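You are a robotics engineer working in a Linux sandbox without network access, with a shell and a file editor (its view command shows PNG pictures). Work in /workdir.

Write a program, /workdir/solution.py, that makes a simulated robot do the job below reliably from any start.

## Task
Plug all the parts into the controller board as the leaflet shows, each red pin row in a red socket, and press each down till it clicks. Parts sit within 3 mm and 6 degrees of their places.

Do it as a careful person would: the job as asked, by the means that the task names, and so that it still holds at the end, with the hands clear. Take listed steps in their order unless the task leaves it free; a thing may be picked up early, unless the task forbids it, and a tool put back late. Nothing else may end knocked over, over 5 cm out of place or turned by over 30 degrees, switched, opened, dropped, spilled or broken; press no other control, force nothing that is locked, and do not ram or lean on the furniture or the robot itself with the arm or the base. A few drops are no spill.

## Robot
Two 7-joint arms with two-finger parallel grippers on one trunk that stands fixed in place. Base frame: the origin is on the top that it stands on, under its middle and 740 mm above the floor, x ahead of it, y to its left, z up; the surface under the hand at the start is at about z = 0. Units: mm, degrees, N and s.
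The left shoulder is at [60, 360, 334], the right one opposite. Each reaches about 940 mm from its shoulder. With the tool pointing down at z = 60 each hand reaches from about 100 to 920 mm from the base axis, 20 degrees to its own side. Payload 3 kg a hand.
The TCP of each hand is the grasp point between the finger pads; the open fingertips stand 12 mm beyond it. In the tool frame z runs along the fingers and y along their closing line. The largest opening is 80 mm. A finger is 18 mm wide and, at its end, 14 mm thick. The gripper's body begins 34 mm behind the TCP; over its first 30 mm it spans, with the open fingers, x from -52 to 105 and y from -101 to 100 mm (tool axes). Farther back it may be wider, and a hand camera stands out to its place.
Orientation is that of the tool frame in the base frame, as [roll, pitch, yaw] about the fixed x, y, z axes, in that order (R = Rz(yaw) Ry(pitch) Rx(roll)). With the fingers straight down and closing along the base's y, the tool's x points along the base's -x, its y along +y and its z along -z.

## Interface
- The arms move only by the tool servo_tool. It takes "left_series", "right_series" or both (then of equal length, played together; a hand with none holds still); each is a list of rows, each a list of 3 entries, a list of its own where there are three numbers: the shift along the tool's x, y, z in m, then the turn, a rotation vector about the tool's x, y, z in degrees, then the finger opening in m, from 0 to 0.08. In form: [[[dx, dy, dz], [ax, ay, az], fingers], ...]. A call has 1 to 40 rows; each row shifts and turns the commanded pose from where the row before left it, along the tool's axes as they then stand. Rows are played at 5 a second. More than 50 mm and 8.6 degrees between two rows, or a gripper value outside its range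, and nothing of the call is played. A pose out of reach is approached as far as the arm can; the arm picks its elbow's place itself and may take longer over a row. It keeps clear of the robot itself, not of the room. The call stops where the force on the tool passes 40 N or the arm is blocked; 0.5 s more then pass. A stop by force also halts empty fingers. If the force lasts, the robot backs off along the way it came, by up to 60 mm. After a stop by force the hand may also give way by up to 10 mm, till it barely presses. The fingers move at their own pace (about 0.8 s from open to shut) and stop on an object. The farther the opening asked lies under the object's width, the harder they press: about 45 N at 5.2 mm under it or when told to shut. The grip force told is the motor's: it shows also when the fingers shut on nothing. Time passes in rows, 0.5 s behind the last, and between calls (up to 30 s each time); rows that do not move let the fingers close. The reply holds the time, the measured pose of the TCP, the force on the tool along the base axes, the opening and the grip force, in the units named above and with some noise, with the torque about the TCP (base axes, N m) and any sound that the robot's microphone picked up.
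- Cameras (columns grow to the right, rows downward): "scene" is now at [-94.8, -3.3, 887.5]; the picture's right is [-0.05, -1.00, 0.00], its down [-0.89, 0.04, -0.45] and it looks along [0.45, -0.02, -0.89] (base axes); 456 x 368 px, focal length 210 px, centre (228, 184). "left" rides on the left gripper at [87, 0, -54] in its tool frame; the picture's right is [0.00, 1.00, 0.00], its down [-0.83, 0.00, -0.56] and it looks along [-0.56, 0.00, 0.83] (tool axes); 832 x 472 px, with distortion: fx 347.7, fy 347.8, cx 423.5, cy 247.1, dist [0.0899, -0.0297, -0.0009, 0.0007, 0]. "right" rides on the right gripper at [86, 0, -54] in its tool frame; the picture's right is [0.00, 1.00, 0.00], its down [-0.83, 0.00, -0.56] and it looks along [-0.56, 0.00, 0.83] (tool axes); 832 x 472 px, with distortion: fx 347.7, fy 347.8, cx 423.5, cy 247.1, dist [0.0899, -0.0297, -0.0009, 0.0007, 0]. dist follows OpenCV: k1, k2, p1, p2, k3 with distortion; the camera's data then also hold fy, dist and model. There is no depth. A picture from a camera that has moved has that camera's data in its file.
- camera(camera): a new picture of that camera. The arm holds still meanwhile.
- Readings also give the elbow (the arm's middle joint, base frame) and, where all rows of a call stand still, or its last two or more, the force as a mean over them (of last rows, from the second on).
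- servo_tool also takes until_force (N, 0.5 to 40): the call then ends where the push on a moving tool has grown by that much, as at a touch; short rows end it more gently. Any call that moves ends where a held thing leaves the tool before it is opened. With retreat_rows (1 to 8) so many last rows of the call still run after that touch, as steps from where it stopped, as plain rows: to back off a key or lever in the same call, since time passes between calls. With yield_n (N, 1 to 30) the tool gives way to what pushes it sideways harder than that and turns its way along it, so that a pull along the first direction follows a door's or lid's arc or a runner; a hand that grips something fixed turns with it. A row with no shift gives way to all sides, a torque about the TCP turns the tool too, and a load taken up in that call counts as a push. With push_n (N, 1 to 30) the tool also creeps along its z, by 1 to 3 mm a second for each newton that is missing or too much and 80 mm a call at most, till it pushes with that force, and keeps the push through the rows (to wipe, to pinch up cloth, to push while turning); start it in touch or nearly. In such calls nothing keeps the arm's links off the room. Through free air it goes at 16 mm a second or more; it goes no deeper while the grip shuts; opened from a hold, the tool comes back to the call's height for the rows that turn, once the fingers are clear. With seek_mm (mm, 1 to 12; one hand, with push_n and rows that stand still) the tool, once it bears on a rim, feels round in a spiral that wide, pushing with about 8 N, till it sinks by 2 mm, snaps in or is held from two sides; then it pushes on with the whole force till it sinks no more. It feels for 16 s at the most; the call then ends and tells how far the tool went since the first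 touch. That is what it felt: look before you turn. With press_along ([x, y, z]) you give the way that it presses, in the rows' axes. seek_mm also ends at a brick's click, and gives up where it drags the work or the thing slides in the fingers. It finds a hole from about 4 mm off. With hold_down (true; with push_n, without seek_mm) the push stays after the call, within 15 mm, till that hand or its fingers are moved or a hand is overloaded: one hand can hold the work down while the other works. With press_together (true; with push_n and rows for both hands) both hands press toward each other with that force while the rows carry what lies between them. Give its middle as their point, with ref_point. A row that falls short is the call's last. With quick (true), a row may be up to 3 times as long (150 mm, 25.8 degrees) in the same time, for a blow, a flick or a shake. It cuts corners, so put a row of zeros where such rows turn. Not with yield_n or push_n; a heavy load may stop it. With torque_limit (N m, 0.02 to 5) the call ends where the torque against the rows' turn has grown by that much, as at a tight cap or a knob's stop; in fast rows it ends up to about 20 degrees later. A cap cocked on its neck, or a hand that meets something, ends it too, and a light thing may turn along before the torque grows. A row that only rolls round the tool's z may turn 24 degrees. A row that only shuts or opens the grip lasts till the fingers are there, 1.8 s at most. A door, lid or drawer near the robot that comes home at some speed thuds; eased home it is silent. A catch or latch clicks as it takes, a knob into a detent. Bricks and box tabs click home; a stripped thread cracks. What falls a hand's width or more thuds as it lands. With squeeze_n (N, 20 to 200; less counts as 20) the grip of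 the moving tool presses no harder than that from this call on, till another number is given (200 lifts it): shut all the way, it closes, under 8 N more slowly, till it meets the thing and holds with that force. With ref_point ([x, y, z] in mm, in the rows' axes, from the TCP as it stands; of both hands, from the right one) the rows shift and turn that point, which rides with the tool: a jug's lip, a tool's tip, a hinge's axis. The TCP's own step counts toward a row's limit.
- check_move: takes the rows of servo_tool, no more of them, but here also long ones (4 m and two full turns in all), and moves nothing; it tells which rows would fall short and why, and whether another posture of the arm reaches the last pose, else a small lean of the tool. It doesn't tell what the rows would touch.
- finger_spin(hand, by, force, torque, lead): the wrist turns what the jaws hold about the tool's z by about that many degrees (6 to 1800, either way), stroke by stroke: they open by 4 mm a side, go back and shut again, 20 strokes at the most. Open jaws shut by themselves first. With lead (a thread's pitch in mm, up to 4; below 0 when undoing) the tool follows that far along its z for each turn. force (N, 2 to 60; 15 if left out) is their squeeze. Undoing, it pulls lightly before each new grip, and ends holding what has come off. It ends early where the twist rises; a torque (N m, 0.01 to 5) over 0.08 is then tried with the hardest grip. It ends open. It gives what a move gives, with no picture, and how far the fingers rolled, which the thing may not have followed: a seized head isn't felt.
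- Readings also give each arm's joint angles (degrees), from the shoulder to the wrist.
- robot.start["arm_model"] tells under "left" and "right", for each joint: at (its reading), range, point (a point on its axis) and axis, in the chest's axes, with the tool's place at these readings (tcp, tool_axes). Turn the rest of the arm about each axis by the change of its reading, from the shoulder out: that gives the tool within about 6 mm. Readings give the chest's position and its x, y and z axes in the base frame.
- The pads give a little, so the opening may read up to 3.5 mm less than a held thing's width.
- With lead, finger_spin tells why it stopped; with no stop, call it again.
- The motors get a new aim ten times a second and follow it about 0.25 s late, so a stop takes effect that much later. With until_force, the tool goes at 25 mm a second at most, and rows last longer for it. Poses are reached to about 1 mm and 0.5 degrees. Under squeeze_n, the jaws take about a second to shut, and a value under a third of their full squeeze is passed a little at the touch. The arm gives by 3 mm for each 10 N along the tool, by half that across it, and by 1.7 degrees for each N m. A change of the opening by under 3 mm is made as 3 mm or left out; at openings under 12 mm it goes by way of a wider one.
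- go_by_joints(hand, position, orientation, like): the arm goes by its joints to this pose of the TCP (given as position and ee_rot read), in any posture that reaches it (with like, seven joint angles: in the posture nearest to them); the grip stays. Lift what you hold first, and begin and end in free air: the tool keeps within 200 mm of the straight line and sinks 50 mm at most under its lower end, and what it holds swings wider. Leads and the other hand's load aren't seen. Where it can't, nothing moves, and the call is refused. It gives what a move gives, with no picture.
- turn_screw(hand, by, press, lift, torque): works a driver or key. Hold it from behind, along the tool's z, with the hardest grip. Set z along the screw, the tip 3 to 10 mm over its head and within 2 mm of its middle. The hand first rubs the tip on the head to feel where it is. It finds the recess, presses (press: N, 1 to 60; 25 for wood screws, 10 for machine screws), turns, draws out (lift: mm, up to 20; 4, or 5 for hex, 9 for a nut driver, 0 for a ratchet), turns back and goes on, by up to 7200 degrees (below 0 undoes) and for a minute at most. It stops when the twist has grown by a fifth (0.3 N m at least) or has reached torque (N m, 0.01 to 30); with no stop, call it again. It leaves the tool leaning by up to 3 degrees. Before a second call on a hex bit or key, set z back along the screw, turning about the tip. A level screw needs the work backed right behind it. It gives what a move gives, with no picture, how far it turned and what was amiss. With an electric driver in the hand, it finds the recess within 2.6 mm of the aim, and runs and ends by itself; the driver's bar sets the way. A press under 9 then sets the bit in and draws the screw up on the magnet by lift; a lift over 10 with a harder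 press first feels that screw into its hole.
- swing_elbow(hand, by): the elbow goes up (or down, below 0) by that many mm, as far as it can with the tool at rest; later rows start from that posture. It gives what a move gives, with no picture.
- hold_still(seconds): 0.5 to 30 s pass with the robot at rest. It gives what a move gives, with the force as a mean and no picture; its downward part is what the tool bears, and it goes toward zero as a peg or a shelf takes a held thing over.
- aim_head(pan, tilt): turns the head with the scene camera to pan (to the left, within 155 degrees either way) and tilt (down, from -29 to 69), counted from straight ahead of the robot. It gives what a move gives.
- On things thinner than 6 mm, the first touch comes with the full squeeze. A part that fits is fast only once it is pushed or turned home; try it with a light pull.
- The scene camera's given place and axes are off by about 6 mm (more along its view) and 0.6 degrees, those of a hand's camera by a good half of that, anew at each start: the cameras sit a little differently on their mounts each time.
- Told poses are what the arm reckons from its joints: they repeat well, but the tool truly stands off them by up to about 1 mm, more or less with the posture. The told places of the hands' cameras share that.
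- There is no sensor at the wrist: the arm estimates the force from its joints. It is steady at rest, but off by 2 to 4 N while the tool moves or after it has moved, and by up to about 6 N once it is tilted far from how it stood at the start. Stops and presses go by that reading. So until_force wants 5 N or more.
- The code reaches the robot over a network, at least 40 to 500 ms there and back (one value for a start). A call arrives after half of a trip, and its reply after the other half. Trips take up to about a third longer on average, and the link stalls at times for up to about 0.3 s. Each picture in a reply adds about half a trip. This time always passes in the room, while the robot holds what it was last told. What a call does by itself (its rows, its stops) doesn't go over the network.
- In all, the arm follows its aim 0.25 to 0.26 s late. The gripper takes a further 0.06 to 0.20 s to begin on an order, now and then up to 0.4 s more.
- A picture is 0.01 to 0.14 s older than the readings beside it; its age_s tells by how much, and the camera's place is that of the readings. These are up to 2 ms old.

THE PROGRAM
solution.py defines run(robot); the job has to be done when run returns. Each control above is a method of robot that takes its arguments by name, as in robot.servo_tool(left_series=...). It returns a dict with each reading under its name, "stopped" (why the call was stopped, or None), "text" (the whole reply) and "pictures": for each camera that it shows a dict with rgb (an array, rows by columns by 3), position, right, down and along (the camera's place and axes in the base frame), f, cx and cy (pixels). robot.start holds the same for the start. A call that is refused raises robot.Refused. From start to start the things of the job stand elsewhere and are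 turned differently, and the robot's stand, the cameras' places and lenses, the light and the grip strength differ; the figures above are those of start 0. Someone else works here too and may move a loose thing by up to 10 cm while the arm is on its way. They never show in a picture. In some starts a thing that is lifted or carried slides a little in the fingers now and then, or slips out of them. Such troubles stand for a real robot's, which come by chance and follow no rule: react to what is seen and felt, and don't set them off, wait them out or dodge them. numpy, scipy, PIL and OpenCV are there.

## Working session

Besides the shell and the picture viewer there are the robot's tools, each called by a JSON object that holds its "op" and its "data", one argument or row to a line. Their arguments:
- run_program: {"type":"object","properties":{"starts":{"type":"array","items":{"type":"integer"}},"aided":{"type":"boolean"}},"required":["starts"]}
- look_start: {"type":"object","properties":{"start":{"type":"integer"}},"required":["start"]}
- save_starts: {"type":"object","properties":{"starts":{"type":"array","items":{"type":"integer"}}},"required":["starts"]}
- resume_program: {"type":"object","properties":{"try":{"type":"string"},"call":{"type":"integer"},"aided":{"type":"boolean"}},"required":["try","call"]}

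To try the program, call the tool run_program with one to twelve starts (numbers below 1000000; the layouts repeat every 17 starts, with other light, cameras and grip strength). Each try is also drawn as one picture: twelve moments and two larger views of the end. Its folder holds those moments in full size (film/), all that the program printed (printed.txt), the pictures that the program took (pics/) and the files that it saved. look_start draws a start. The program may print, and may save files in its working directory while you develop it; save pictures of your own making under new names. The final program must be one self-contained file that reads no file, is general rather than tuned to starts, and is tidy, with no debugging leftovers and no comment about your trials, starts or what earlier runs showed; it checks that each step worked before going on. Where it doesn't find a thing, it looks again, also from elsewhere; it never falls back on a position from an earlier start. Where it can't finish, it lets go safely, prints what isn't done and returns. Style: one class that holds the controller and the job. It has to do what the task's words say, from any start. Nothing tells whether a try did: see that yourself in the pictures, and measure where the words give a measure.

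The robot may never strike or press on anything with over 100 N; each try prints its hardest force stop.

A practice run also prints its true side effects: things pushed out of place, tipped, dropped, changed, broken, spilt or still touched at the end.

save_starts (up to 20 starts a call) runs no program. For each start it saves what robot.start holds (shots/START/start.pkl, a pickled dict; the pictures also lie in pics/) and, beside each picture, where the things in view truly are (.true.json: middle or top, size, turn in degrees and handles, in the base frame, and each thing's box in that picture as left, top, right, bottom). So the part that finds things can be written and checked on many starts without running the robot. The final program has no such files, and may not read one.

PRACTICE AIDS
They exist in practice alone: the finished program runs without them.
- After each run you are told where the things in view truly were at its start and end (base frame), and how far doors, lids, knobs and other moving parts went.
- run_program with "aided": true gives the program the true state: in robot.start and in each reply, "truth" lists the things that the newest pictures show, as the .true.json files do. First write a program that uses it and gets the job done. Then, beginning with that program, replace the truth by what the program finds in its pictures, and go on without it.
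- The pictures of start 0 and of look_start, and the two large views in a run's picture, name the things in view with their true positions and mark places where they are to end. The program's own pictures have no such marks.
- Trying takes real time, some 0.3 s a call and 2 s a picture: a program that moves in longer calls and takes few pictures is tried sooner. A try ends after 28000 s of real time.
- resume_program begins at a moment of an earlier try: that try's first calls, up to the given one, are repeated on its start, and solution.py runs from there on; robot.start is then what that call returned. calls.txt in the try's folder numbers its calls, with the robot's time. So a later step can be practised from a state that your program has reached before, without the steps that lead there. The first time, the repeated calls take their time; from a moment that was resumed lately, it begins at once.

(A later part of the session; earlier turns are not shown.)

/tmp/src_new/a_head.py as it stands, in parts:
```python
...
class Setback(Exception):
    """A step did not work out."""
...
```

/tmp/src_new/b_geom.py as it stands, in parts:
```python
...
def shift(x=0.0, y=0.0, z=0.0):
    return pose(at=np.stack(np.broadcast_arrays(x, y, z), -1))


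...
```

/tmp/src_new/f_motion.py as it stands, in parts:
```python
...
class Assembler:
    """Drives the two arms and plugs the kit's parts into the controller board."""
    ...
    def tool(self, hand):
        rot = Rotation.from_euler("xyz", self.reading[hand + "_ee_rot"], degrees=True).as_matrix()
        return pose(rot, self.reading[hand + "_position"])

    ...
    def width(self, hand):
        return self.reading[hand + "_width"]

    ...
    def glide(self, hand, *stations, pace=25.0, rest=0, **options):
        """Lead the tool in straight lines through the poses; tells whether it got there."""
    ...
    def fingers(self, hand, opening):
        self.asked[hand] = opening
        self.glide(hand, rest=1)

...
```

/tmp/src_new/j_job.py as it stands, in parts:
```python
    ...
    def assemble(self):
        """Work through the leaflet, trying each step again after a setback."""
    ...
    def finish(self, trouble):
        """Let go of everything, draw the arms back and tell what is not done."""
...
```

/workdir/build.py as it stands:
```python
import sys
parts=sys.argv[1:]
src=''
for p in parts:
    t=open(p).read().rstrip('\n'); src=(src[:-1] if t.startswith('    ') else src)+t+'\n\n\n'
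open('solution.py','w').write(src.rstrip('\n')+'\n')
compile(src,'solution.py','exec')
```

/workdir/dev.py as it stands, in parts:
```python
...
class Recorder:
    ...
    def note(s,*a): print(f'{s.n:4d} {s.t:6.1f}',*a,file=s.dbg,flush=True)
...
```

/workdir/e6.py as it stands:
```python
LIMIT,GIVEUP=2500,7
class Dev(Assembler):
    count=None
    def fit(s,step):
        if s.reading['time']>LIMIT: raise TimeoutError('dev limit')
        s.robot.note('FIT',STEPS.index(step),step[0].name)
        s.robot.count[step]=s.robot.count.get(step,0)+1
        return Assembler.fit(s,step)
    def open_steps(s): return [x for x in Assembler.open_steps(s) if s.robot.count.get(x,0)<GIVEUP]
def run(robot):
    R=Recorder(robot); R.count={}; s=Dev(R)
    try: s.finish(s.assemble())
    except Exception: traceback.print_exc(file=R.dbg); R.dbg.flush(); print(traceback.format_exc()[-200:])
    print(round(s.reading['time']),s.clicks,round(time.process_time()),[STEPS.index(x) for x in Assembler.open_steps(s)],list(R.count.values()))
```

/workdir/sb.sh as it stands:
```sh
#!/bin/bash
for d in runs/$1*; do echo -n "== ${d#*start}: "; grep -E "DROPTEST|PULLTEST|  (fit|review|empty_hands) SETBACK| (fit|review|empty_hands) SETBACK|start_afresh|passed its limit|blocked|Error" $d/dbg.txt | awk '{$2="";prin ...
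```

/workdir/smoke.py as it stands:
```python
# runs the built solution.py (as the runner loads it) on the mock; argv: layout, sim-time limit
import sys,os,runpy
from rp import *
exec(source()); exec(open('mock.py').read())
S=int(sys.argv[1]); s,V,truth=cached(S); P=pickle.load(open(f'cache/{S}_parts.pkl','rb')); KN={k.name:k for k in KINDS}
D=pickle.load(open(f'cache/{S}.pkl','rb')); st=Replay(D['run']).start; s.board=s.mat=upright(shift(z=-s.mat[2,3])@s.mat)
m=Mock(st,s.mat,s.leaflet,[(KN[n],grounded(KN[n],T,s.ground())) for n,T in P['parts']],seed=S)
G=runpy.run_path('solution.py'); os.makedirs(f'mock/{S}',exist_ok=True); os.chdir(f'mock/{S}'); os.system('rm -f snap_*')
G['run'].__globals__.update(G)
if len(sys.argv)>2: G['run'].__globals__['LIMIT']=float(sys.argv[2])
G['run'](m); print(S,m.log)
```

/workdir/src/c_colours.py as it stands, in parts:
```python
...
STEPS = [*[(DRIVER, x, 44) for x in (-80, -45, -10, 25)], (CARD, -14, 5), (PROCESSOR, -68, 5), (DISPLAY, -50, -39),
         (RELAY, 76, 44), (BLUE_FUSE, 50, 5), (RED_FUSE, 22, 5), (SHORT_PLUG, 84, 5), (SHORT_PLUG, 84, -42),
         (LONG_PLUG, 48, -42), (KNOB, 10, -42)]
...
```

```bash
cd /workdir; export OMP_NUM_THREADS=1 OPENBLAS_NUM_THREADS=1; cat > e9.py <<'EOF'
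# practice of recoveries: lets go of the later parts on their way
LIMIT,GIVEUP=2700,6
class Dev(Assembler):
    def fit(s,step):
        if s.reading['time']>LIMIT or time.process_time()>950: raise TimeoutError('dev limit')
        s.robot.note('FIT',STEPS.index(step),step[0].name)
        s.robot.count[step]=s.robot.count.get(step,0)+1
        return Assembler.fit(s,step)
    def open_steps(s): return [x for x in Assembler.open_steps(s) if s.robot.count.get(x,0)<GIVEUP]
    def drop(s,hand,step):
        R=s.robot; d=R.rnd.normal(0,16,2); s.glide(hand,shift(*d,R.rnd.uniform(5,50))@s.aim[hand],until_force=9); R.note('DROPTEST',step[0].name,s.tool(hand)[:3,3].round())
        s.fingers(hand,min(80,s.width(hand)+12)); s.glide(hand,rest=3); s.glide(hand,shift(z=30)@s.aim[hand]); s.fingers(hand,0)
        raise Setback('dev drop')
    def plug_in(s,hand,step):
        if s.robot.plan.get(step)==1: s.robot.plan[step]=0; s.drop(hand,step)
        return Assembler.plug_in(s,hand,step)
    def push_in(s,hand,step,twin,goal,leeway):
        if s.robot.plan.get(step)==2: s.robot.plan[step]=0; s.drop(hand,step)
        return Assembler.push_in(s,hand,step,twin,goal,leeway)
def run(robot):
    R=Recorder(robot); R.count={}; R.rnd=np.random.default_rng(int(robot.start['pictures']['left']['rgb'].astype(int).sum())); R.plan={x:R.rnd.choice(3,p=(.4,.2,.4)) for x in STEPS[7:]}; s=Dev(R)
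    try: s.finish(s.assemble())
    except Exception: traceback.print_exc(file=R.dbg); R.dbg.flush(); print(traceback.format_exc()[-100:])
    print(round(s.reading['time']),s.clicks,round(time.process_time()),[STEPS.index(x) for x in Assembler.open_steps(s)],list(R.count.values()))
EOF
python3 build.py src/[a-y]_*.py dev.py e6.py; (timeout 570 python3 smoke.py 22 1500 > /tmp/o1.txt 2>&1 & timeout 570 python3 smoke.py 24 1500 > /tmp/o2.txt 2>&1; wait); tail -n 3 /tmp/o1.txt /tmp/o2.txt | cut -c1-200
```

```text
==> /tmp/o1.txt <==
All parts are plugged in.
1046 14 392 [] [1, 1, 1, 1, 1, 1, 1, 1, 2, 1, 1, 1, 1, 1]
22 [('snap', 'stepper driver', np.float64(0.3), 0, 117), ('snap', 'stepper driver', np.float64(0.3), 0, 191), ('snap', 'stepper driver', np.float64(0.2), 0, 265), ('snap', 'stepper driver', np.float64

==> /tmp/o2.txt <==
All parts are plugged in.
987 14 393 [] [1, 1, 1, 1, 1, 1, 1, 1, 2, 1, 1, 1, 1, 1]
24 [('snap', 'stepper driver', np.float64(0.1), 0, 87), ('snap', 'stepper driver', np.float64(0.0), 0, 136), ('snap', 'stepper driver', np.float64(0.8), 0, 237), ('snap', 'stepper driver', np.float64(
```

```bash
cd /workdir; rm -rf src21; cp -r src src21; python3 build.py src/[a-y]_*.py dev.py e9.py
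```

```text
(no output)
```

{"op": "run_program", "data": {
  "starts": [69,70,71,72,73,74,75,76]
}}

```text
start 69: the program ran to its end; ended at 2311 s after 1103 calls; force stops 0; side effects: none; picture: runs/021_start69/film.png
truly, at the start (base frame, mm): stepper driver middle [474.0, 310.0, 7.0], turned -151.0 degrees; processor module middle [303.0, 268.0, 20.0], turned -90.0 degrees; card reader middle [475.0, -230.0, 11.0], turned 95.0 degrees; display module middle [247.0, 262.0, 22.0], turned -90.0 degrees; heater relay middle [415.0, -150.0, 28.0], turned -90.0 degrees; red fuse middle [484.0, -90.0, 2.0], turned 44.0 degrees; long terminal plug middle [299.0, -153.0, 22.0], turned -90.0 degrees; controller leaflet middle [614.0, 41.0, 133.0], turned -91.0 degrees; controller board middle [333.0, 40.0, 27.0], turned -90.0 degrees; controller kit board middle [333.0, 40.0, 10.0], turned -90.0 degrees
truly, at the end (base frame, mm): stepper driver middle [377.0, 120.0, 38.0], turned -90.0 degrees; stepper driver middle [376.0, 15.0, 36.0], turned -90.0 degrees; stepper driver middle [376.0, 50.0, 37.0], turned -89.0 degrees; stepper driver middle [376.0, 85.0, 37.0], turned -90.0 degrees; processor module middle [338.0, 109.0, 33.0], turned -91.0 degrees; card reader middle [337.0, 54.0, 32.0], turned -90.0 degrees; display module middle [293.0, 90.0, 34.0], turned -90.0 degrees; heater relay middle [376.0, -36.0, 41.0], turned -90.0 degrees; red fuse middle [337.0, 18.0, 35.0], turned 90.0 degrees; blue fuse middle [337.0, -10.0, 35.0], turned 90.0 degrees; long terminal plug middle [290.0, -7.0, 35.0], turned -90.0 degrees; short terminal plug middle [290.0, -44.0, 35.0], turned 89.0 degrees; short terminal plug middle [337.0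, -43.0, 35.0], turned 90.0 degrees; menu knob middle [290.0, 30.0, 40.0], turned 127.0 degrees
All parts are plugged in.
2311 14 603 [] [1, 1, 1, 1, 1, 1, 1, 2, 2, 3, 1, 2, 1, 2]

start 70: the program ran to its end; ended at 2581 s after 1304 calls; force stops 0; side effects: none; picture: runs/021_start70/film.png
truly, at the start (base frame, mm): display module middle [247.0, 162.0, 22.0], turned -90.0 degrees; heater relay middle [470.0, -203.0, 19.0], turned 0.0 degrees; controller leaflet middle [619.0, -48.0, 133.0], turned -90.0 degrees; yellow duster middle [513.0, -532.0, 23.0], its own corners [[556.0, -510.0, 1.0], [473.0, -433.0, 1.0], [529.0, -482.0, 31.0], [515.0, -618.0, 1.0]], 21% lying open
truly, at the end (base frame, mm): stepper driver middle [378.0, -84.0, 37.0], turned -90.0 degrees; stepper driver middle [378.0, -14.0, 37.0], turned -90.0 degrees; stepper driver middle [378.0, 21.0, 37.0], turned -91.0 degrees; stepper driver middle [378.0, -49.0, 38.0], turned -90.0 degrees; processor module middle [339.0, 9.0, 33.0], turned -90.0 degrees; card reader middle [339.0, -45.0, 32.0], turned -90.0 degrees; display module middle [295.0, -9.0, 35.0], turned -90.0 degrees; heater relay middle [378.0, -135.0, 41.0], turned 90.0 degrees; red fuse middle [339.0, -81.0, 35.0], turned -91.0 degrees; blue fuse middle [340.0, -109.0, 35.0], turned -90.0 degrees; long terminal plug middle [292.0, -108.0, 35.0], turned 91.0 degrees; short terminal plug middle [340.0, -143.0, 35.0], turned 90.0 degrees; short terminal plug middle [292.0, -144.0, 35.0], turned -90.0 degrees; menu knob middle [292.0, -69.0, 40.0], turned 85.0 degrees
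All parts are plugged in.
2581 14 725 [] [1, 1, 1, 1, 1, 1, 1, 3, 2, 2, 1, 2, 2, 2]

start 71: the program ran to its end; ended at 2185 s after 1153 calls; force stops 0; side effects: none; picture: runs/021_start71/film.png
truly, at the start (base frame, mm): stepper driver middle [411.0, 140.0, 24.0], turned -90.0 degrees; card reader middle [437.0, -379.0, 6.0], turned -93.0 degrees; display module middle [247.0, 162.0, 22.0], turned -90.0 degrees; heater relay middle [443.0, -197.0, 23.0], turned -41.0 degrees; red fuse middle [355.0, -238.0, 22.0], turned -90.0 degrees; blue fuse middle [355.0, -282.0, 22.0], turned -90.0 degrees; controller leaflet middle [617.0, -64.0, 133.0], turned -93.0 degrees; controller board middle [333.0, -60.0, 27.0], turned -90.0 degrees; controller kit board middle [333.0, -60.0, 10.0], turned -90.0 degrees; yellow duster middle [513.0, -532.0, 23.0], its own corners [[556.0, -510.0, 1.0], [474.0, -433.0, 1.0], [529.0, -482.0, 31.0], [515.0, -618.0, 1.0]], 21% lying open
truly, at the end (base frame, mm): stepper driver middle [377.0, -84.0, 37.0], turned -90.0 degrees; stepper driver middle [377.0, -14.0, 37.0], turned -90.0 degrees; stepper driver middle [377.0, 21.0, 38.0], turned -90.0 degrees; stepper driver middle [377.0, -49.0, 37.0], turned -90.0 degrees; card reader middle [338.0, -45.0, 32.0], turned -90.0 degrees; display module middle [294.0, -10.0, 36.0], turned -90.0 degrees; heater relay middle [377.0, -135.0, 41.0], turned -89.0 degrees; red fuse middle [338.0, -81.0, 35.0], turned -89.0 degrees; blue fuse middle [337.0, -122.0, 26.0], turned -90.0 degrees; long terminal plug middle [291.0, -108.0, 36.0], turned -90.0 degrees; short terminal plug middle [291.0, -144.0, 35.0], turned 89.0 degrees; short terminal plug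 middle [338.0, -143.0, 35.0], turned 90.0 degrees; menu knob middle [245.0, -252.0, 27.0], turned -90.0 degrees; controller board middle [333.0, -59.0, 27.0], turned -90.0 degrees; controller kit board middle [333.0, -60.0, 10.0], turned -90.0 degrees; controller leaflet middle [617.0, -64.0, 133.0], turned -93.0 degrees
                                            ^^^^^^^^^^^^^^^^^^^^^^^^^^^^^^^
TimeoutError: dev limit

2185 12 960 [8, 13] [2, 1, 1, 1, 5, 1, 1, 3, 6, 1, 2, 1, 1]

start 72: the program ran to its end; ended at 2238 s after 1025 calls; force stops 0; side effects: none; picture: runs/021_start72/film.png
truly, at the start (base frame, mm): stepper driver middle [460.0, 462.0, 9.0], turned 89.0 degrees; stepper driver middle [449.0, 295.0, 17.0], turned 89.0 degrees; stepper driver middle [467.0, 403.0, 11.0], turned 0.0 degrees; stepper driver middle [512.0, 153.0, 7.0], turned 13.0 degrees; display module middle [247.0, 362.0, 22.0], turned -90.0 degrees; heater relay middle [415.0, -50.0, 28.0], turned -90.0 degrees; controller leaflet middle [622.0, 160.0, 133.0], turned -89.0 degrees; controller board middle [333.0, 140.0, 27.0], turned -90.0 degrees; controller kit board middle [333.0, 140.0, 10.0], turned -90.0 degrees; yellow duster middle [513.0, -332.0, 23.0], its own corners [[556.0, -310.0, 1.0], [473.0, -233.0, 1.0], [529.0, -282.0, 31.0], [515.0, -418.0, 1.0]], 21% lying open
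truly, at the end (base frame, mm): display module middle [295.0, 191.0, 35.0], turned -90.0 degrees; heater relay middle [378.0, 65.0, 41.0], turned -90.0 degrees; long terminal plug middle [299.0, -52.0, 22.0], turned -90.0 degrees; menu knob middle [245.0, -52.0, 27.0], turned -90.0 degrees; yellow duster middle [513.0, -332.0, 23.0], its own corners [[556.0, -310.0, 1.0], [473.0, -233.0, 1.0], [529.0, -282.0, 31.0], [515.0, -418.0, 1.0]], 21% lying open
                                            ^^^^^^^^^^^^^^^^^^^^^^^^^^^^^^^
TimeoutError: dev limit

2237 10 957 [8, 11, 12, 13] [1, 1, 1, 1, 1, 1, 1, 1, 6, 1, 2, 2]

start 73: the program ran to its end; ended at 1975 s after 1046 calls; force stops 0; side effects: none; picture: runs/021_start73/film.png
truly, at the start (base frame, mm): stepper driver middle [471.0, 39.0, 7.0], turned 3.0 degrees; stepper driver middle [439.0, 378.0, 7.0], turned 30.0 degrees; display module middle [247.0, 262.0, 22.0], turned -90.0 degrees; heater relay middle [487.0, -92.0, 13.0], turned -30.0 degrees; controller leaflet middle [614.0, 36.0, 133.0], turned -89.0 degrees; yellow duster middle [513.0, -432.0, 23.0], its own corners [[556.0, -410.0, 1.0], [473.0, -333.0, 1.0], [529.0, -382.0, 31.0], [515.0, -518.0, 1.0]], 21% lying open; controller board middle [333.0, 40.0, 27.0], turned -90.0 degrees; controller kit board middle [333.0, 40.0, 10.0], turned -90.0 degrees
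truly, at the end (base frame, mm): stepper driver middle [377.0, 85.0, 37.0], turned -89.0 degrees; stepper driver middle [377.0, 50.0, 37.0], turned -90.0 degrees; stepper driver middle [377.0, 15.0, 37.0], turned -91.0 degrees; stepper driver middle [376.0, 120.0, 38.0], turned -90.0 degrees; processor module middle [337.0, 108.0, 33.0], turned -90.0 degrees; card reader middle [338.0, 54.0, 32.0], turned -89.0 degrees; display module middle [294.0, 89.0, 34.0], turned -89.0 degrees; heater relay middle [378.0, -36.0, 41.0], turned -89.0 degrees; red fuse middle [339.0, 18.0, 35.0], turned 91.0 degrees; blue fuse middle [339.0, -10.0, 35.0], turned -89.0 degrees; long terminal plug middle [292.0, -9.0, 35.0], turned -89.0 degrees; short terminal plug middle [292.0, -45.0, 35.0], turned 90.0 degrees; short terminal plug middle [339.0, -44.0, 35.0], turned 91.0 degrees; menu knob middle [291.0, 29.0, 40.0], turned -89.0 degrees
All parts are plugged in.
1975 14 549 [] [1, 1, 1, 1, 2, 2, 1, 2, 2, 1, 2, 1, 2, 1]

start 74: the program ran to its end; ended at 2808 s after 1362 calls; force stops 1, the hardest at 40 N; side effects: none; picture: runs/021_start74/film.png
truly, at the start (base frame, mm): stepper driver middle [468.0, 123.0, 7.0], turned -12.0 degrees; processor module middle [253.0, 218.0, 20.0], turned -90.0 degrees; display module middle [197.0, 212.0, 22.0], turned -90.0 degrees; heater relay middle [365.0, -200.0, 28.0], turned -90.0 degrees; controller leaflet middle [581.0, -3.0, 133.0], turned -90.0 degrees; controller board middle [283.0, -10.0, 27.0], turned -90.0 degrees; controller kit board middle [283.0, -10.0, 10.0], turned -90.0 degrees
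truly, at the end (base frame, mm): stepper driver middle [327.0, 36.0, 38.0], turned -89.0 degrees; stepper driver middle [326.0, 71.0, 36.0], turned -89.0 degrees; stepper driver middle [328.0, -34.0, 37.0], turned -90.0 degrees; stepper driver middle [327.0, 1.0, 37.0], turned -89.0 degrees; processor module middle [287.0, 58.0, 34.0], turned -88.0 degrees; card reader middle [288.0, 4.0, 32.0], turned -89.0 degrees; display module middle [244.0, 40.0, 35.0], turned -90.0 degrees; heater relay middle [328.0, -85.0, 41.0], turned 91.0 degrees; red fuse middle [288.0, -32.0, 35.0], turned -90.0 degrees; blue fuse middle [343.0, 192.0, 21.0], turned 90.0 degrees; long terminal plug middle [242.0, -59.0, 35.0], turned -90.0 degrees; short terminal plug middle [242.0, -94.0, 36.0], turned 90.0 degrees; short terminal plug middle [289.0, -94.0, 35.0], turned -88.0 degrees; menu knob middle [241.0, -20.0, 40.0], turned 2.0 degrees
All parts are plugged in.
2808 13 990 [8] [2, 1, 1, 1, 1, 1, 1, 2, 6, 1, 1, 2, 3, 3]

start 75: the program ran to its end; ended at 1919 s after 1033 calls; force stops 0; side effects: none; picture: runs/021_start75/film.png
truly, at the start (base frame, mm): stepper driver middle [411.0, 240.0, 24.0], turned -90.0 degrees; stepper driver middle [472.0, 200.0, 10.0], turned -179.0 degrees; processor module middle [303.0, 268.0, 20.0], turned -90.0 degrees; display module middle [247.0, 262.0, 22.0], turned -90.0 degrees; heater relay middle [415.0, -150.0, 28.0], turned -90.0 degrees; red fuse middle [490.0, 69.0, 2.0], turned -141.0 degrees; blue fuse middle [482.0, -99.0, 2.0], turned -124.0 degrees; long terminal plug middle [299.0, -153.0, 22.0], turned -90.0 degrees; controller leaflet middle [624.0, 34.0, 133.0], turned -88.0 degrees; controller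 board middle [333.0, 40.0, 27.0], turned -90.0 degrees; controller kit board middle [333.0, 40.0, 10.0], turned -90.0 degrees; yellow duster middle [513.0, -432.0, 23.0], its own corners [[556.0, -410.0, 1.0], [473.0, -333.0, 1.0], [529.0, -382.0, 31.0], [515.0, -518.0, 1.0]], 21% lying open
truly, at the end (base frame, mm): processor module middle [337.0, 108.0, 33.0], turned -90.0 degrees; card reader middle [338.0, 54.0, 32.0], turned -90.0 degrees; display module middle [293.0, 90.0, 35.0], turned -90.0 degrees; heater relay middle [376.0, -36.0, 42.0], turned -90.0 degrees; long terminal plug middle [299.0, -153.0, 22.0], turned -90.0 degrees; menu knob middle [245.0, -152.0, 27.0], turned -90.0 degrees; yellow duster middle [513.0, -432.0, 23.0], its own corners [[556.0, -410.0, 1.0], [473.0, -333.0, 1.0], [529.0, -382.0, 31.0], [515.0, -518.0, 1.0]], 21% lying open
                                            ^^^^^^^^^^^^^^^^^^^^^^^^^^^^^^^
TimeoutError: dev limit

1919 10 998 [9, 11, 12, 13] [1, 1, 1, 1, 1, 1, 1, 1, 2, 6, 2, 1]

start 76: the program ran to its end; ended at 2150 s after 1180 calls; force stops 1, the hardest at 40 N; side effects: none; picture: runs/021_start76/film.png
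truly, at the start (base frame, mm): processor module middle [286.0, 190.0, 21.0], turned 180.0 degrees; display module middle [207.0, 160.0, 16.0], turned 123.0 degrees; heater relay middle [415.0, -200.0, 28.0], turned -90.0 degrees; controller leaflet middle [614.0, 3.0, 133.0], turned -91.0 degrees; controller board middle [333.0, -10.0, 27.0], turned -90.0 degrees; controller kit board middle [333.0, -10.0, 10.0], turned -90.0 degrees
truly, at the end (base frame, mm): stepper driver middle [377.0, -35.0, 37.0], turned -90.0 degrees; stepper driver middle [377.0, 70.0, 38.0], turned -90.0 degrees; stepper driver middle [377.0, 35.0, 37.0], turned -90.0 degrees; stepper driver middle [377.0, 0.0, 37.0], turned -90.0 degrees; processor module middle [338.0, 58.0, 33.0], turned -90.0 degrees; card reader middle [338.0, 4.0, 32.0], turned -90.0 degrees; display module middle [294.0, 40.0, 35.0], turned -90.0 degrees; heater relay middle [377.0, -86.0, 41.0], turned -91.0 degrees; red fuse middle [337.0, -32.0, 35.0], turned 89.0 degrees; blue fuse middle [337.0, -60.0, 35.0], turned 90.0 degrees; long terminal plug middle [290.0, -58.0, 35.0], turned -91.0 degrees; short terminal plug middle [290.0, -94.0, 35.0], turned -91.0 degrees; short terminal plug middle [337.0, -94.0, 36.0], turned 91.0 degrees; menu knob middle [291.0, -20.0, 40.0], turned -90.0 degrees
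All parts are plugged in.
2150 14 643 [] [2, 1, 1, 1, 1, 1, 1, 1, 1, 4, 1, 2, 1, 3]
```

```bash
cd /workdir && ./sb.sh 021 | cut -c1-170 | head -120
```

```text
== 69: 449 DROPTEST relay [ 427. -117. 121.] | 574 DROPTEST blue fuse [339. -35. 113.] | 662  it has to be laid down where the fi | 693 DROPTEST red fuse [ 409. -170. 113
== 70: 514 DROPTEST relay [ 388. -128. 154.] | 566  slip | 678 DROPTEST blue fuse [ 399. -194. 91.] | 797 DROPTEST red fuse [ 342. -250. 139.] | 990 DROPTEST short termin
== 71: 52  it has been moved | 328  slip | 352  the fingers do not get hold of it | 369  the fingers do not get hold of it | 415 start_afresh | 431  the fingers do not ge
== 72: 515 DROPTEST blue fuse [342. 84. 132.] | 549  it sticks fast | 555  the fingers have no room round it | 601 start_afresh | 617  the fingers do not get hold of it |
== 73: 311  slip | 400  slip | 538 DROPTEST relay [ 486. -101. 129.] | 627  it has to be laid down where the fi | 758 DROPTEST short terminal plug [ 318.  | 923 DROPTEST 
== 74: 53  it has been moved | 491 DROPTEST relay [324. -68. 141.] | 626 DROPTEST blue fuse [297. -53. 122.] | 654  the fingers do not get hold of it | 670  the fingers d
== 75: 476  it has to be laid down where the fi | 587 DROPTEST red fuse [342. -6. 142.] | 606  the fingers have no room round it | 612  the fingers have no room round it 
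== 76: 52  it has been moved | 667  it has to be laid down where the fi | 686 ! servo_tool HIT | 716 DROPTEST red fuse [338. -12. 105.] | 751  it has to be laid down wher
```

```bash
cd /workdir && ./sb.sh 021 | tr '|' '\n' | cut -c1-110 | tr '\n' '|' | fold -w 3000
```

```text
== 69: 449 DROPTEST relay [ 427. -117. 121.] | 574 DROPTEST blue fuse [339. -35. 113.] | 662  it has to be laid down where the fi | 693 DROPTEST red fuse [ 409. -170. 113.] | 871 DROPTEST short terminal plug [292. - | 994 DROPTEST knob [244. 20. 129.] | |== 70: 514 DROPTEST relay [ 388. -128. 154.] | 566  slip | 678 DROPTEST blue fuse [ 399. -194. 91.] | 797 DROPTEST red fuse [ 342. -250. 139.] | 990 DROPTEST short terminal plug [ 294.  | 1087 DROPTEST long terminal plug [ 292.  | 1198 DROPTEST knob [301. -72. 130.] | |== 71: 52  it has been moved | 328  slip | 352  the fingers do not get hold of it | 369  the fingers do not get hold of it | 415 start_afresh | 431  the fingers do not get hold of it | 648 DROPTEST relay [ 398. -103. 136.] | 682  it has to be laid down where the fi | 773 DROPTEST blue fuse [ 336. -115. 114. | 794  the fingers have no room round it | 801  the fingers have no room round it | 847 start_afresh | 854  the fingers have no room round it | 860  the fingers have no room round it | 867  the fingers have no room round it | 947 DROPTEST short terminal plug [ 330.  | if or time.process_time()>950: raise Tim | TimeoutError: limit | |== 72: 515 DROPTEST blue fuse [342. 84. 132.] | 549  it sticks fast | 555  the fingers have no room round it | 601 start_afresh | 617  the fingers do not get hold of it | 624  the fingers have no room round it | 630  the fingers have no room round it | 733 DROPTEST short terminal plug [357. 4 | 820 DROPTEST short terminal plug [ 332.  | 887 start_afresh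 | 933 start_afresh | 979 start_afresh | 1025 start_afresh | 1025  it is nowhere to be seen | if or time.process_time()>950: raise Tim | TimeoutError: limit | |== 73: 311  slip | 400  slip | 538 DROPTEST relay [ 486. -101. 129.] | 627  it has to be laid down where the fi | 758 DROPTEST short terminal plug [ 318.  | 923 DROPTEST long terminal plug [ 260. - | |== 74: 53  it has been moved | 491 DROPTEST relay [324. -68. 141.] | 626 DROPTEST blue fuse [297. -53. 122.] | 654  the fingers do not get hold of it | 670  the fingers do not get hold of it | 717 start_afresh | 732  the fingers do not get hold of it | 754  it sticks fast | 771  the fingers do not get hold of it | 810 ! servo_tool HIT | 1001 DROPTEST short terminal plug [236.  | 1094  slip | 1127 DROPTEST long terminal plug [ 239.  | 1211 DROPTEST knob [244. -36. 143.] | 1273  it cannot be made out in the finge | |== 75: 476  it has to be laid down where the fi | 587 DROPTEST red fuse [342. -6. 142.] | 606  the fingers have no room round it | 612  the fingers have no room round it | 659 start_afresh | 666  the fingers have no room round it | 672  the fingers have no room round it | 679  the fingers have no room round it | 740 DROPTEST short terminal plug [363. - | 895 start_afresh | 941 start_afresh | 987 start_afresh | 1033 start_afresh | 1033  it is nowhere to be seen | if or time.process_time()>950: raise Tim | TimeoutError: limit | |== 76: 52  it has been moved | 667  it has to be laid down whe
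re the fi | 686 ! servo_tool HIT | 716 DROPTEST red fuse [338. -12. 105.] | 751  it has to be laid down where the fi | 804 start_afresh | 958 DROPTEST short terminal plug [ 303.  | 1068  it has been moved | 1096 DROPTEST knob [ 246. -203. 109.] | |
```

```bash
cd /workdir && cat src/j_job.py && wc -l src/*.py
```

```text
    # ----- plugging in -----

    def line_up(self, hand, view, step, twin):
        """Correct the board's pose by a picture of a step's socket; returns the tool's pose that seats its part."""
        self.sight_sockets(view, self.seats(step)[0, :3, 3])
        return self.seats(step)[twin] @ self.held[hand].hold.tool

    def height_in(self, step, T):
        """How high a part at T stands over a step's seat; infinite unless its pins are over their holes."""
        seat = alike(step[0], self.seats(step)[0], T)
        (x, y, z), turned = (inverse(seat) @ T)[:3, 3], apart(seat, T)[1]
        return max(z, turned / 3) if np.hypot(x, y) < 2.2 and z < step[0].entry + 1.5 and turned < 13 else np.inf

    def press(self, hand, force, goal):
        """Push straight down, step by step up to a force, and ease off as soon as something clicks."""
        clicks, pauses = self.clicks, 0
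        while self.clicks == clicks and pauses < 2 and self.tool(hand)[2, 3] > goal[2, 3] - 5:
            missing = force - np.linalg.norm(self.force(hand))
            pauses += missing < 3
            if not self.glide(hand, shift(z=-np.clip(0.25 * missing, 0.1, 3)) @ self.aim[hand], rest=1):
                break
        eased = self.tool(hand)
        eased[:2, 3] = eased[:2, 3] if self.clicks > clicks else goal[:2, 3]
        self.glide(hand, eased)

    def seek(self, hand, mm):
        """Feel round for the holes under a light push."""
        self.glide(hand, rest=8, push_n=16, seek_mm=mm, press_along=(-self.tool(hand)[2, :3]).tolist())
        self.aim[hand] = shift(z=-0.3 * self.force(hand)[2]) @ self.tool(hand)

    def push_in(self, hand, step, twin, goal, leeway):
        """Set a held part on its socket and press it in; tells whether its pins are in the holes."""
        part, clicks, entry = self.held[hand], self.clicks, step[0].entry
        if not self.glide(hand, shift(z=40) @ goal, shift(z=entry + 5) @ goal, pace=5, until_force=9):
            return False
        goal = self.line_up(hand, self.look(hand), step, twin)
        height = lambda: self.tool(hand)[2, 3] - goal[2, 3]
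        self.glide(hand, shift(z=entry + 2) @ goal, shift(z=-1) @ goal, pace=1.5, until_force=6)
        too_low = step[0].pins and height() < entry - 2.5 - leeway
        if self.clicks == clicks and (too_low or height() > entry + leeway):
            return False
        if self.clicks == clicks:
            self.press(hand, 15, goal)
        if self.clicks == clicks and height() > entry - 2:
            self.seek(hand, 1 + leeway / 2)
        if self.clicks == clicks and height() < entry - 1.5:
            self.press(hand, 35, goal)
        part.fast = self.clicks > clicks
        if not part.fast:
            with suppress(Setback):
                view = self.look(hand)
                self.examine(hand, [view])
                self.line_up(hand, view, step, twin)
        return part.fast or self.height_in(step, self.tool(hand) @ part.grip) < entry - 2

    def plug_in(self, hand, step):
        """Press a held part into its socket and let go; tells whether the grip allowed that."""
        part = self.held[hand]
        for attempt in range(3):
            q, cost, strain = self.seat_stances(hand, step, some_of(part.hold, None), part)
            twin = cost.argmin()
            if strain[twin, 0] > 8.5 or np.isinf(cost[twin, 0]):
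                return False
            need(self.travel(hand, q[twin, 0]), "the arm finds no way to its socket")
            view = self.look(hand)
            self.examine(hand, [view] + (self.side_view(hand) if attempt else []))
            goal = self.line_up(hand, view, step, twin)
            strain = self.seat_cost(part, self.seats(step)[twin, None])(some_of(part.hold, None))[0]
            if strain > 11 or apart(self.tool(hand), goal)[1] > 25:
                return False
            if self.push_in(hand, step, twin, goal, 1 + attempt):
                self.let_go(hand)
                part.step, part.pose = step, self.seats(step)[twin]
                self.secure(part, [self.look(hand)])
                return True
            self.lift(hand)
        raise Setback("its pins do not find the holes")

    def stands(self, part, views):
        """How high over its seat the pictures show a part; infinite if it is not in there, the right way round."""
        part.lead = min(part.lead, 30)
        for board_has_slid in (False, True):
            if board_has_slid:
                self.move_board(self.track_board(views[0], part.pose[:3, 3], 3))
            found = self.measure(part, views, part.pose, SNUG, (3, 8), 1.25 if part.fast else 1.04)
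            if credible(found) and np.isfinite(self.height_in(part.step, found.pose)):
                return self.height_in(part.step, found.pose)
        return np.inf

    def press_home(self, part):
        """Press on a part's top with shut fingers."""
        top = part.pose @ shift(z=corners(part.kind.hull)[..., 2].max())
        tools = top @ pose(turn("z", np.arange(0, 360, 30)) @ DOWN, TIP * UP)
        tight = crowding(box_gaps(placed(tools, hand_boxes(0)), self.obstacles(top[:3, 3], part)).min(1) - 3)
        tight += np.abs(tools[:, :3, 1] @ top[:3, int(part.kind.shape.size[0] > part.kind.shape.size[1])])
        offers = []
        for hand in HANDS:
            q, cost = self.stances(hand, shift(z=40) @ tools, tools, hand_boxes(0))
            k = (0.2 * cost + tight).argmin()
            offers.append((0.2 * cost[k] + tight[k], hand, q[k], tools[k]))
        cost, hand, q, tool = min(offers, key=lambda offer: offer[0])
        self.fingers(hand, 0)
        need(np.isfinite(cost) and self.travel(hand, q), "the arm finds no way to press it")
        if self.glide(hand, shift(z=8) @ tool, pace=5, until_force=9):
            clicks = self.clicks
            self.glide(hand, shift(z=-3) @ tool, pace=1.5, until_force=6)
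            if self.clicks == clicks:
                self.press(hand, 35, tool)
            part.fast |= self.clicks > clicks
        self.glide(hand, shift(z=40) @ tool)
        self.fingers(hand, 40)

    def secure(self, part, views):
        """Make sure that a part is pressed home and sits right; otherwise it counts as loose again."""
        for attempt in range(4):
            height = self.stands(part, views)
            if part.fast and height < (1.6 if attempt < 2 else 2.1):
                return
            if attempt == 3 or (np.isinf(height) and attempt and not part.fast):
                break
            if np.isfinite(height) and (attempt or not part.fast):
                self.press_home(part)
            views = self.close_views(part.pose[:3, 3])
        part.step, part.fast, part.pressed = None, False, True
        raise Setback("it does not click home")

    # ----- the job -----

    def clear_away(self, parts):
        """Move the first of some loose parts that can be had to a free spot."""
        for part in parts:
            hand = self.inspect(part) and self.pick_up(part, None)
            if hand:
                return self.put_down(hand)

    def neighbours(self, T, reach):
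        """The loose parts near a pose, the nearest first."""
        return sorted([part for part in self.loose() if apart(part.pose, T)[0] < reach],
                      key=lambda part: apart(part.pose, T)[0])

    def fit(self, step):
        """One attempt at a step of the leaflet."""
        self.clear_away([part for part in self.neighbours(self.seats(step)[0], 60)
                         if part.kind is not step[0] and self.over_board(part.pose)])
        part = self.locate(step[0])
        for place in self.open_steps():
            if place[0] is part.kind and not part.pressed and np.isfinite(self.height_in(place, part.pose)):
                part.step, part.pose = place, alike(part.kind, self.seats(place)[0], part.pose)
                return self.secure(part, self.close_views(part.pose[:3, 3]))
        hand = self.pick_up(part, step)
        if hand is None:
            self.clear_away(self.neighbours(part.pose, 90)[1:])
        need(hand, "the fingers have no room round it")
        need(part.hold.rough < 1.5, "it has to be laid down where the fingers have more room")
        self.examine(hand, [self.look(hand)], fresh=True)
        for _ in range(5):
            if self.plug_in(hand, step):
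                return
            hand = self.hand_over(hand, step)
        raise Setback("no grip on it suits its socket")

    def review(self):
        """Look the full board over once more, from two sides."""
        views = [view for x in (-55, 55) for view in self.close_views(carry(self.board, (x, 0, SEAT)))]
        for part in self.plugged():
            spot = part.pose[:3, 3]
            self.secure(part, sorted(views, key=lambda view: angle(view.pose[:3, 2], spot - view.pose[:3, 3]))[:3])

    def open_steps(self):
        return [step for step in STEPS if all(part.step != step for part in self.parts)]

    def assemble(self):
        """Work through the leaflet, trying each step again after a setback."""
        for jitter in (0, 25, 25):
            views = self.get_bearings(jitter)
            if views:
                break
        else:
            return "the board is nowhere to be seen"
        self.take_stock(views, first=True)
        setbacks = dict.fromkeys([*STEPS, None], 0)
        while True:
            step = next(iter(self.open_steps()), None)
            try:
                self.empty_hands()
                if setbacks[step] % 4 == 3:
                    self.start_afresh()
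                if step is None:
                    return self.review()
                self.fit(step)
            except Setback as setback:
                setbacks[step] += 1
                if setbacks[step] == 12:
                    return str(setback)

    def finish(self, trouble):
        """Let go of everything, draw the arms back and tell what is not done."""
        with suppress(Setback):
            self.empty_hands()
        for hand in HANDS * 2:
            self.travel(hand, self.rest_posture(hand), other_stays=True)
        for hand in HANDS:
            self.fingers(hand, 80)
        if trouble:
            print("Not plugged in:", ", ".join(step[0].name for step in self.open_steps()), "-", trouble)
        else:
            print("All parts are plugged in.")
    38 src/a_head.py
   260 src/b_geom.py
   203 src/c_colours.py
   430 src/d_vision.py
   159 src/e_grips.py
   223 src/f_motion.py
   199 src/g_look.py
   191 src/h_stock.py
   240 src/i_handle.py
   207 src/j_job.py
     3 src/z_run.py
  2153 total
```

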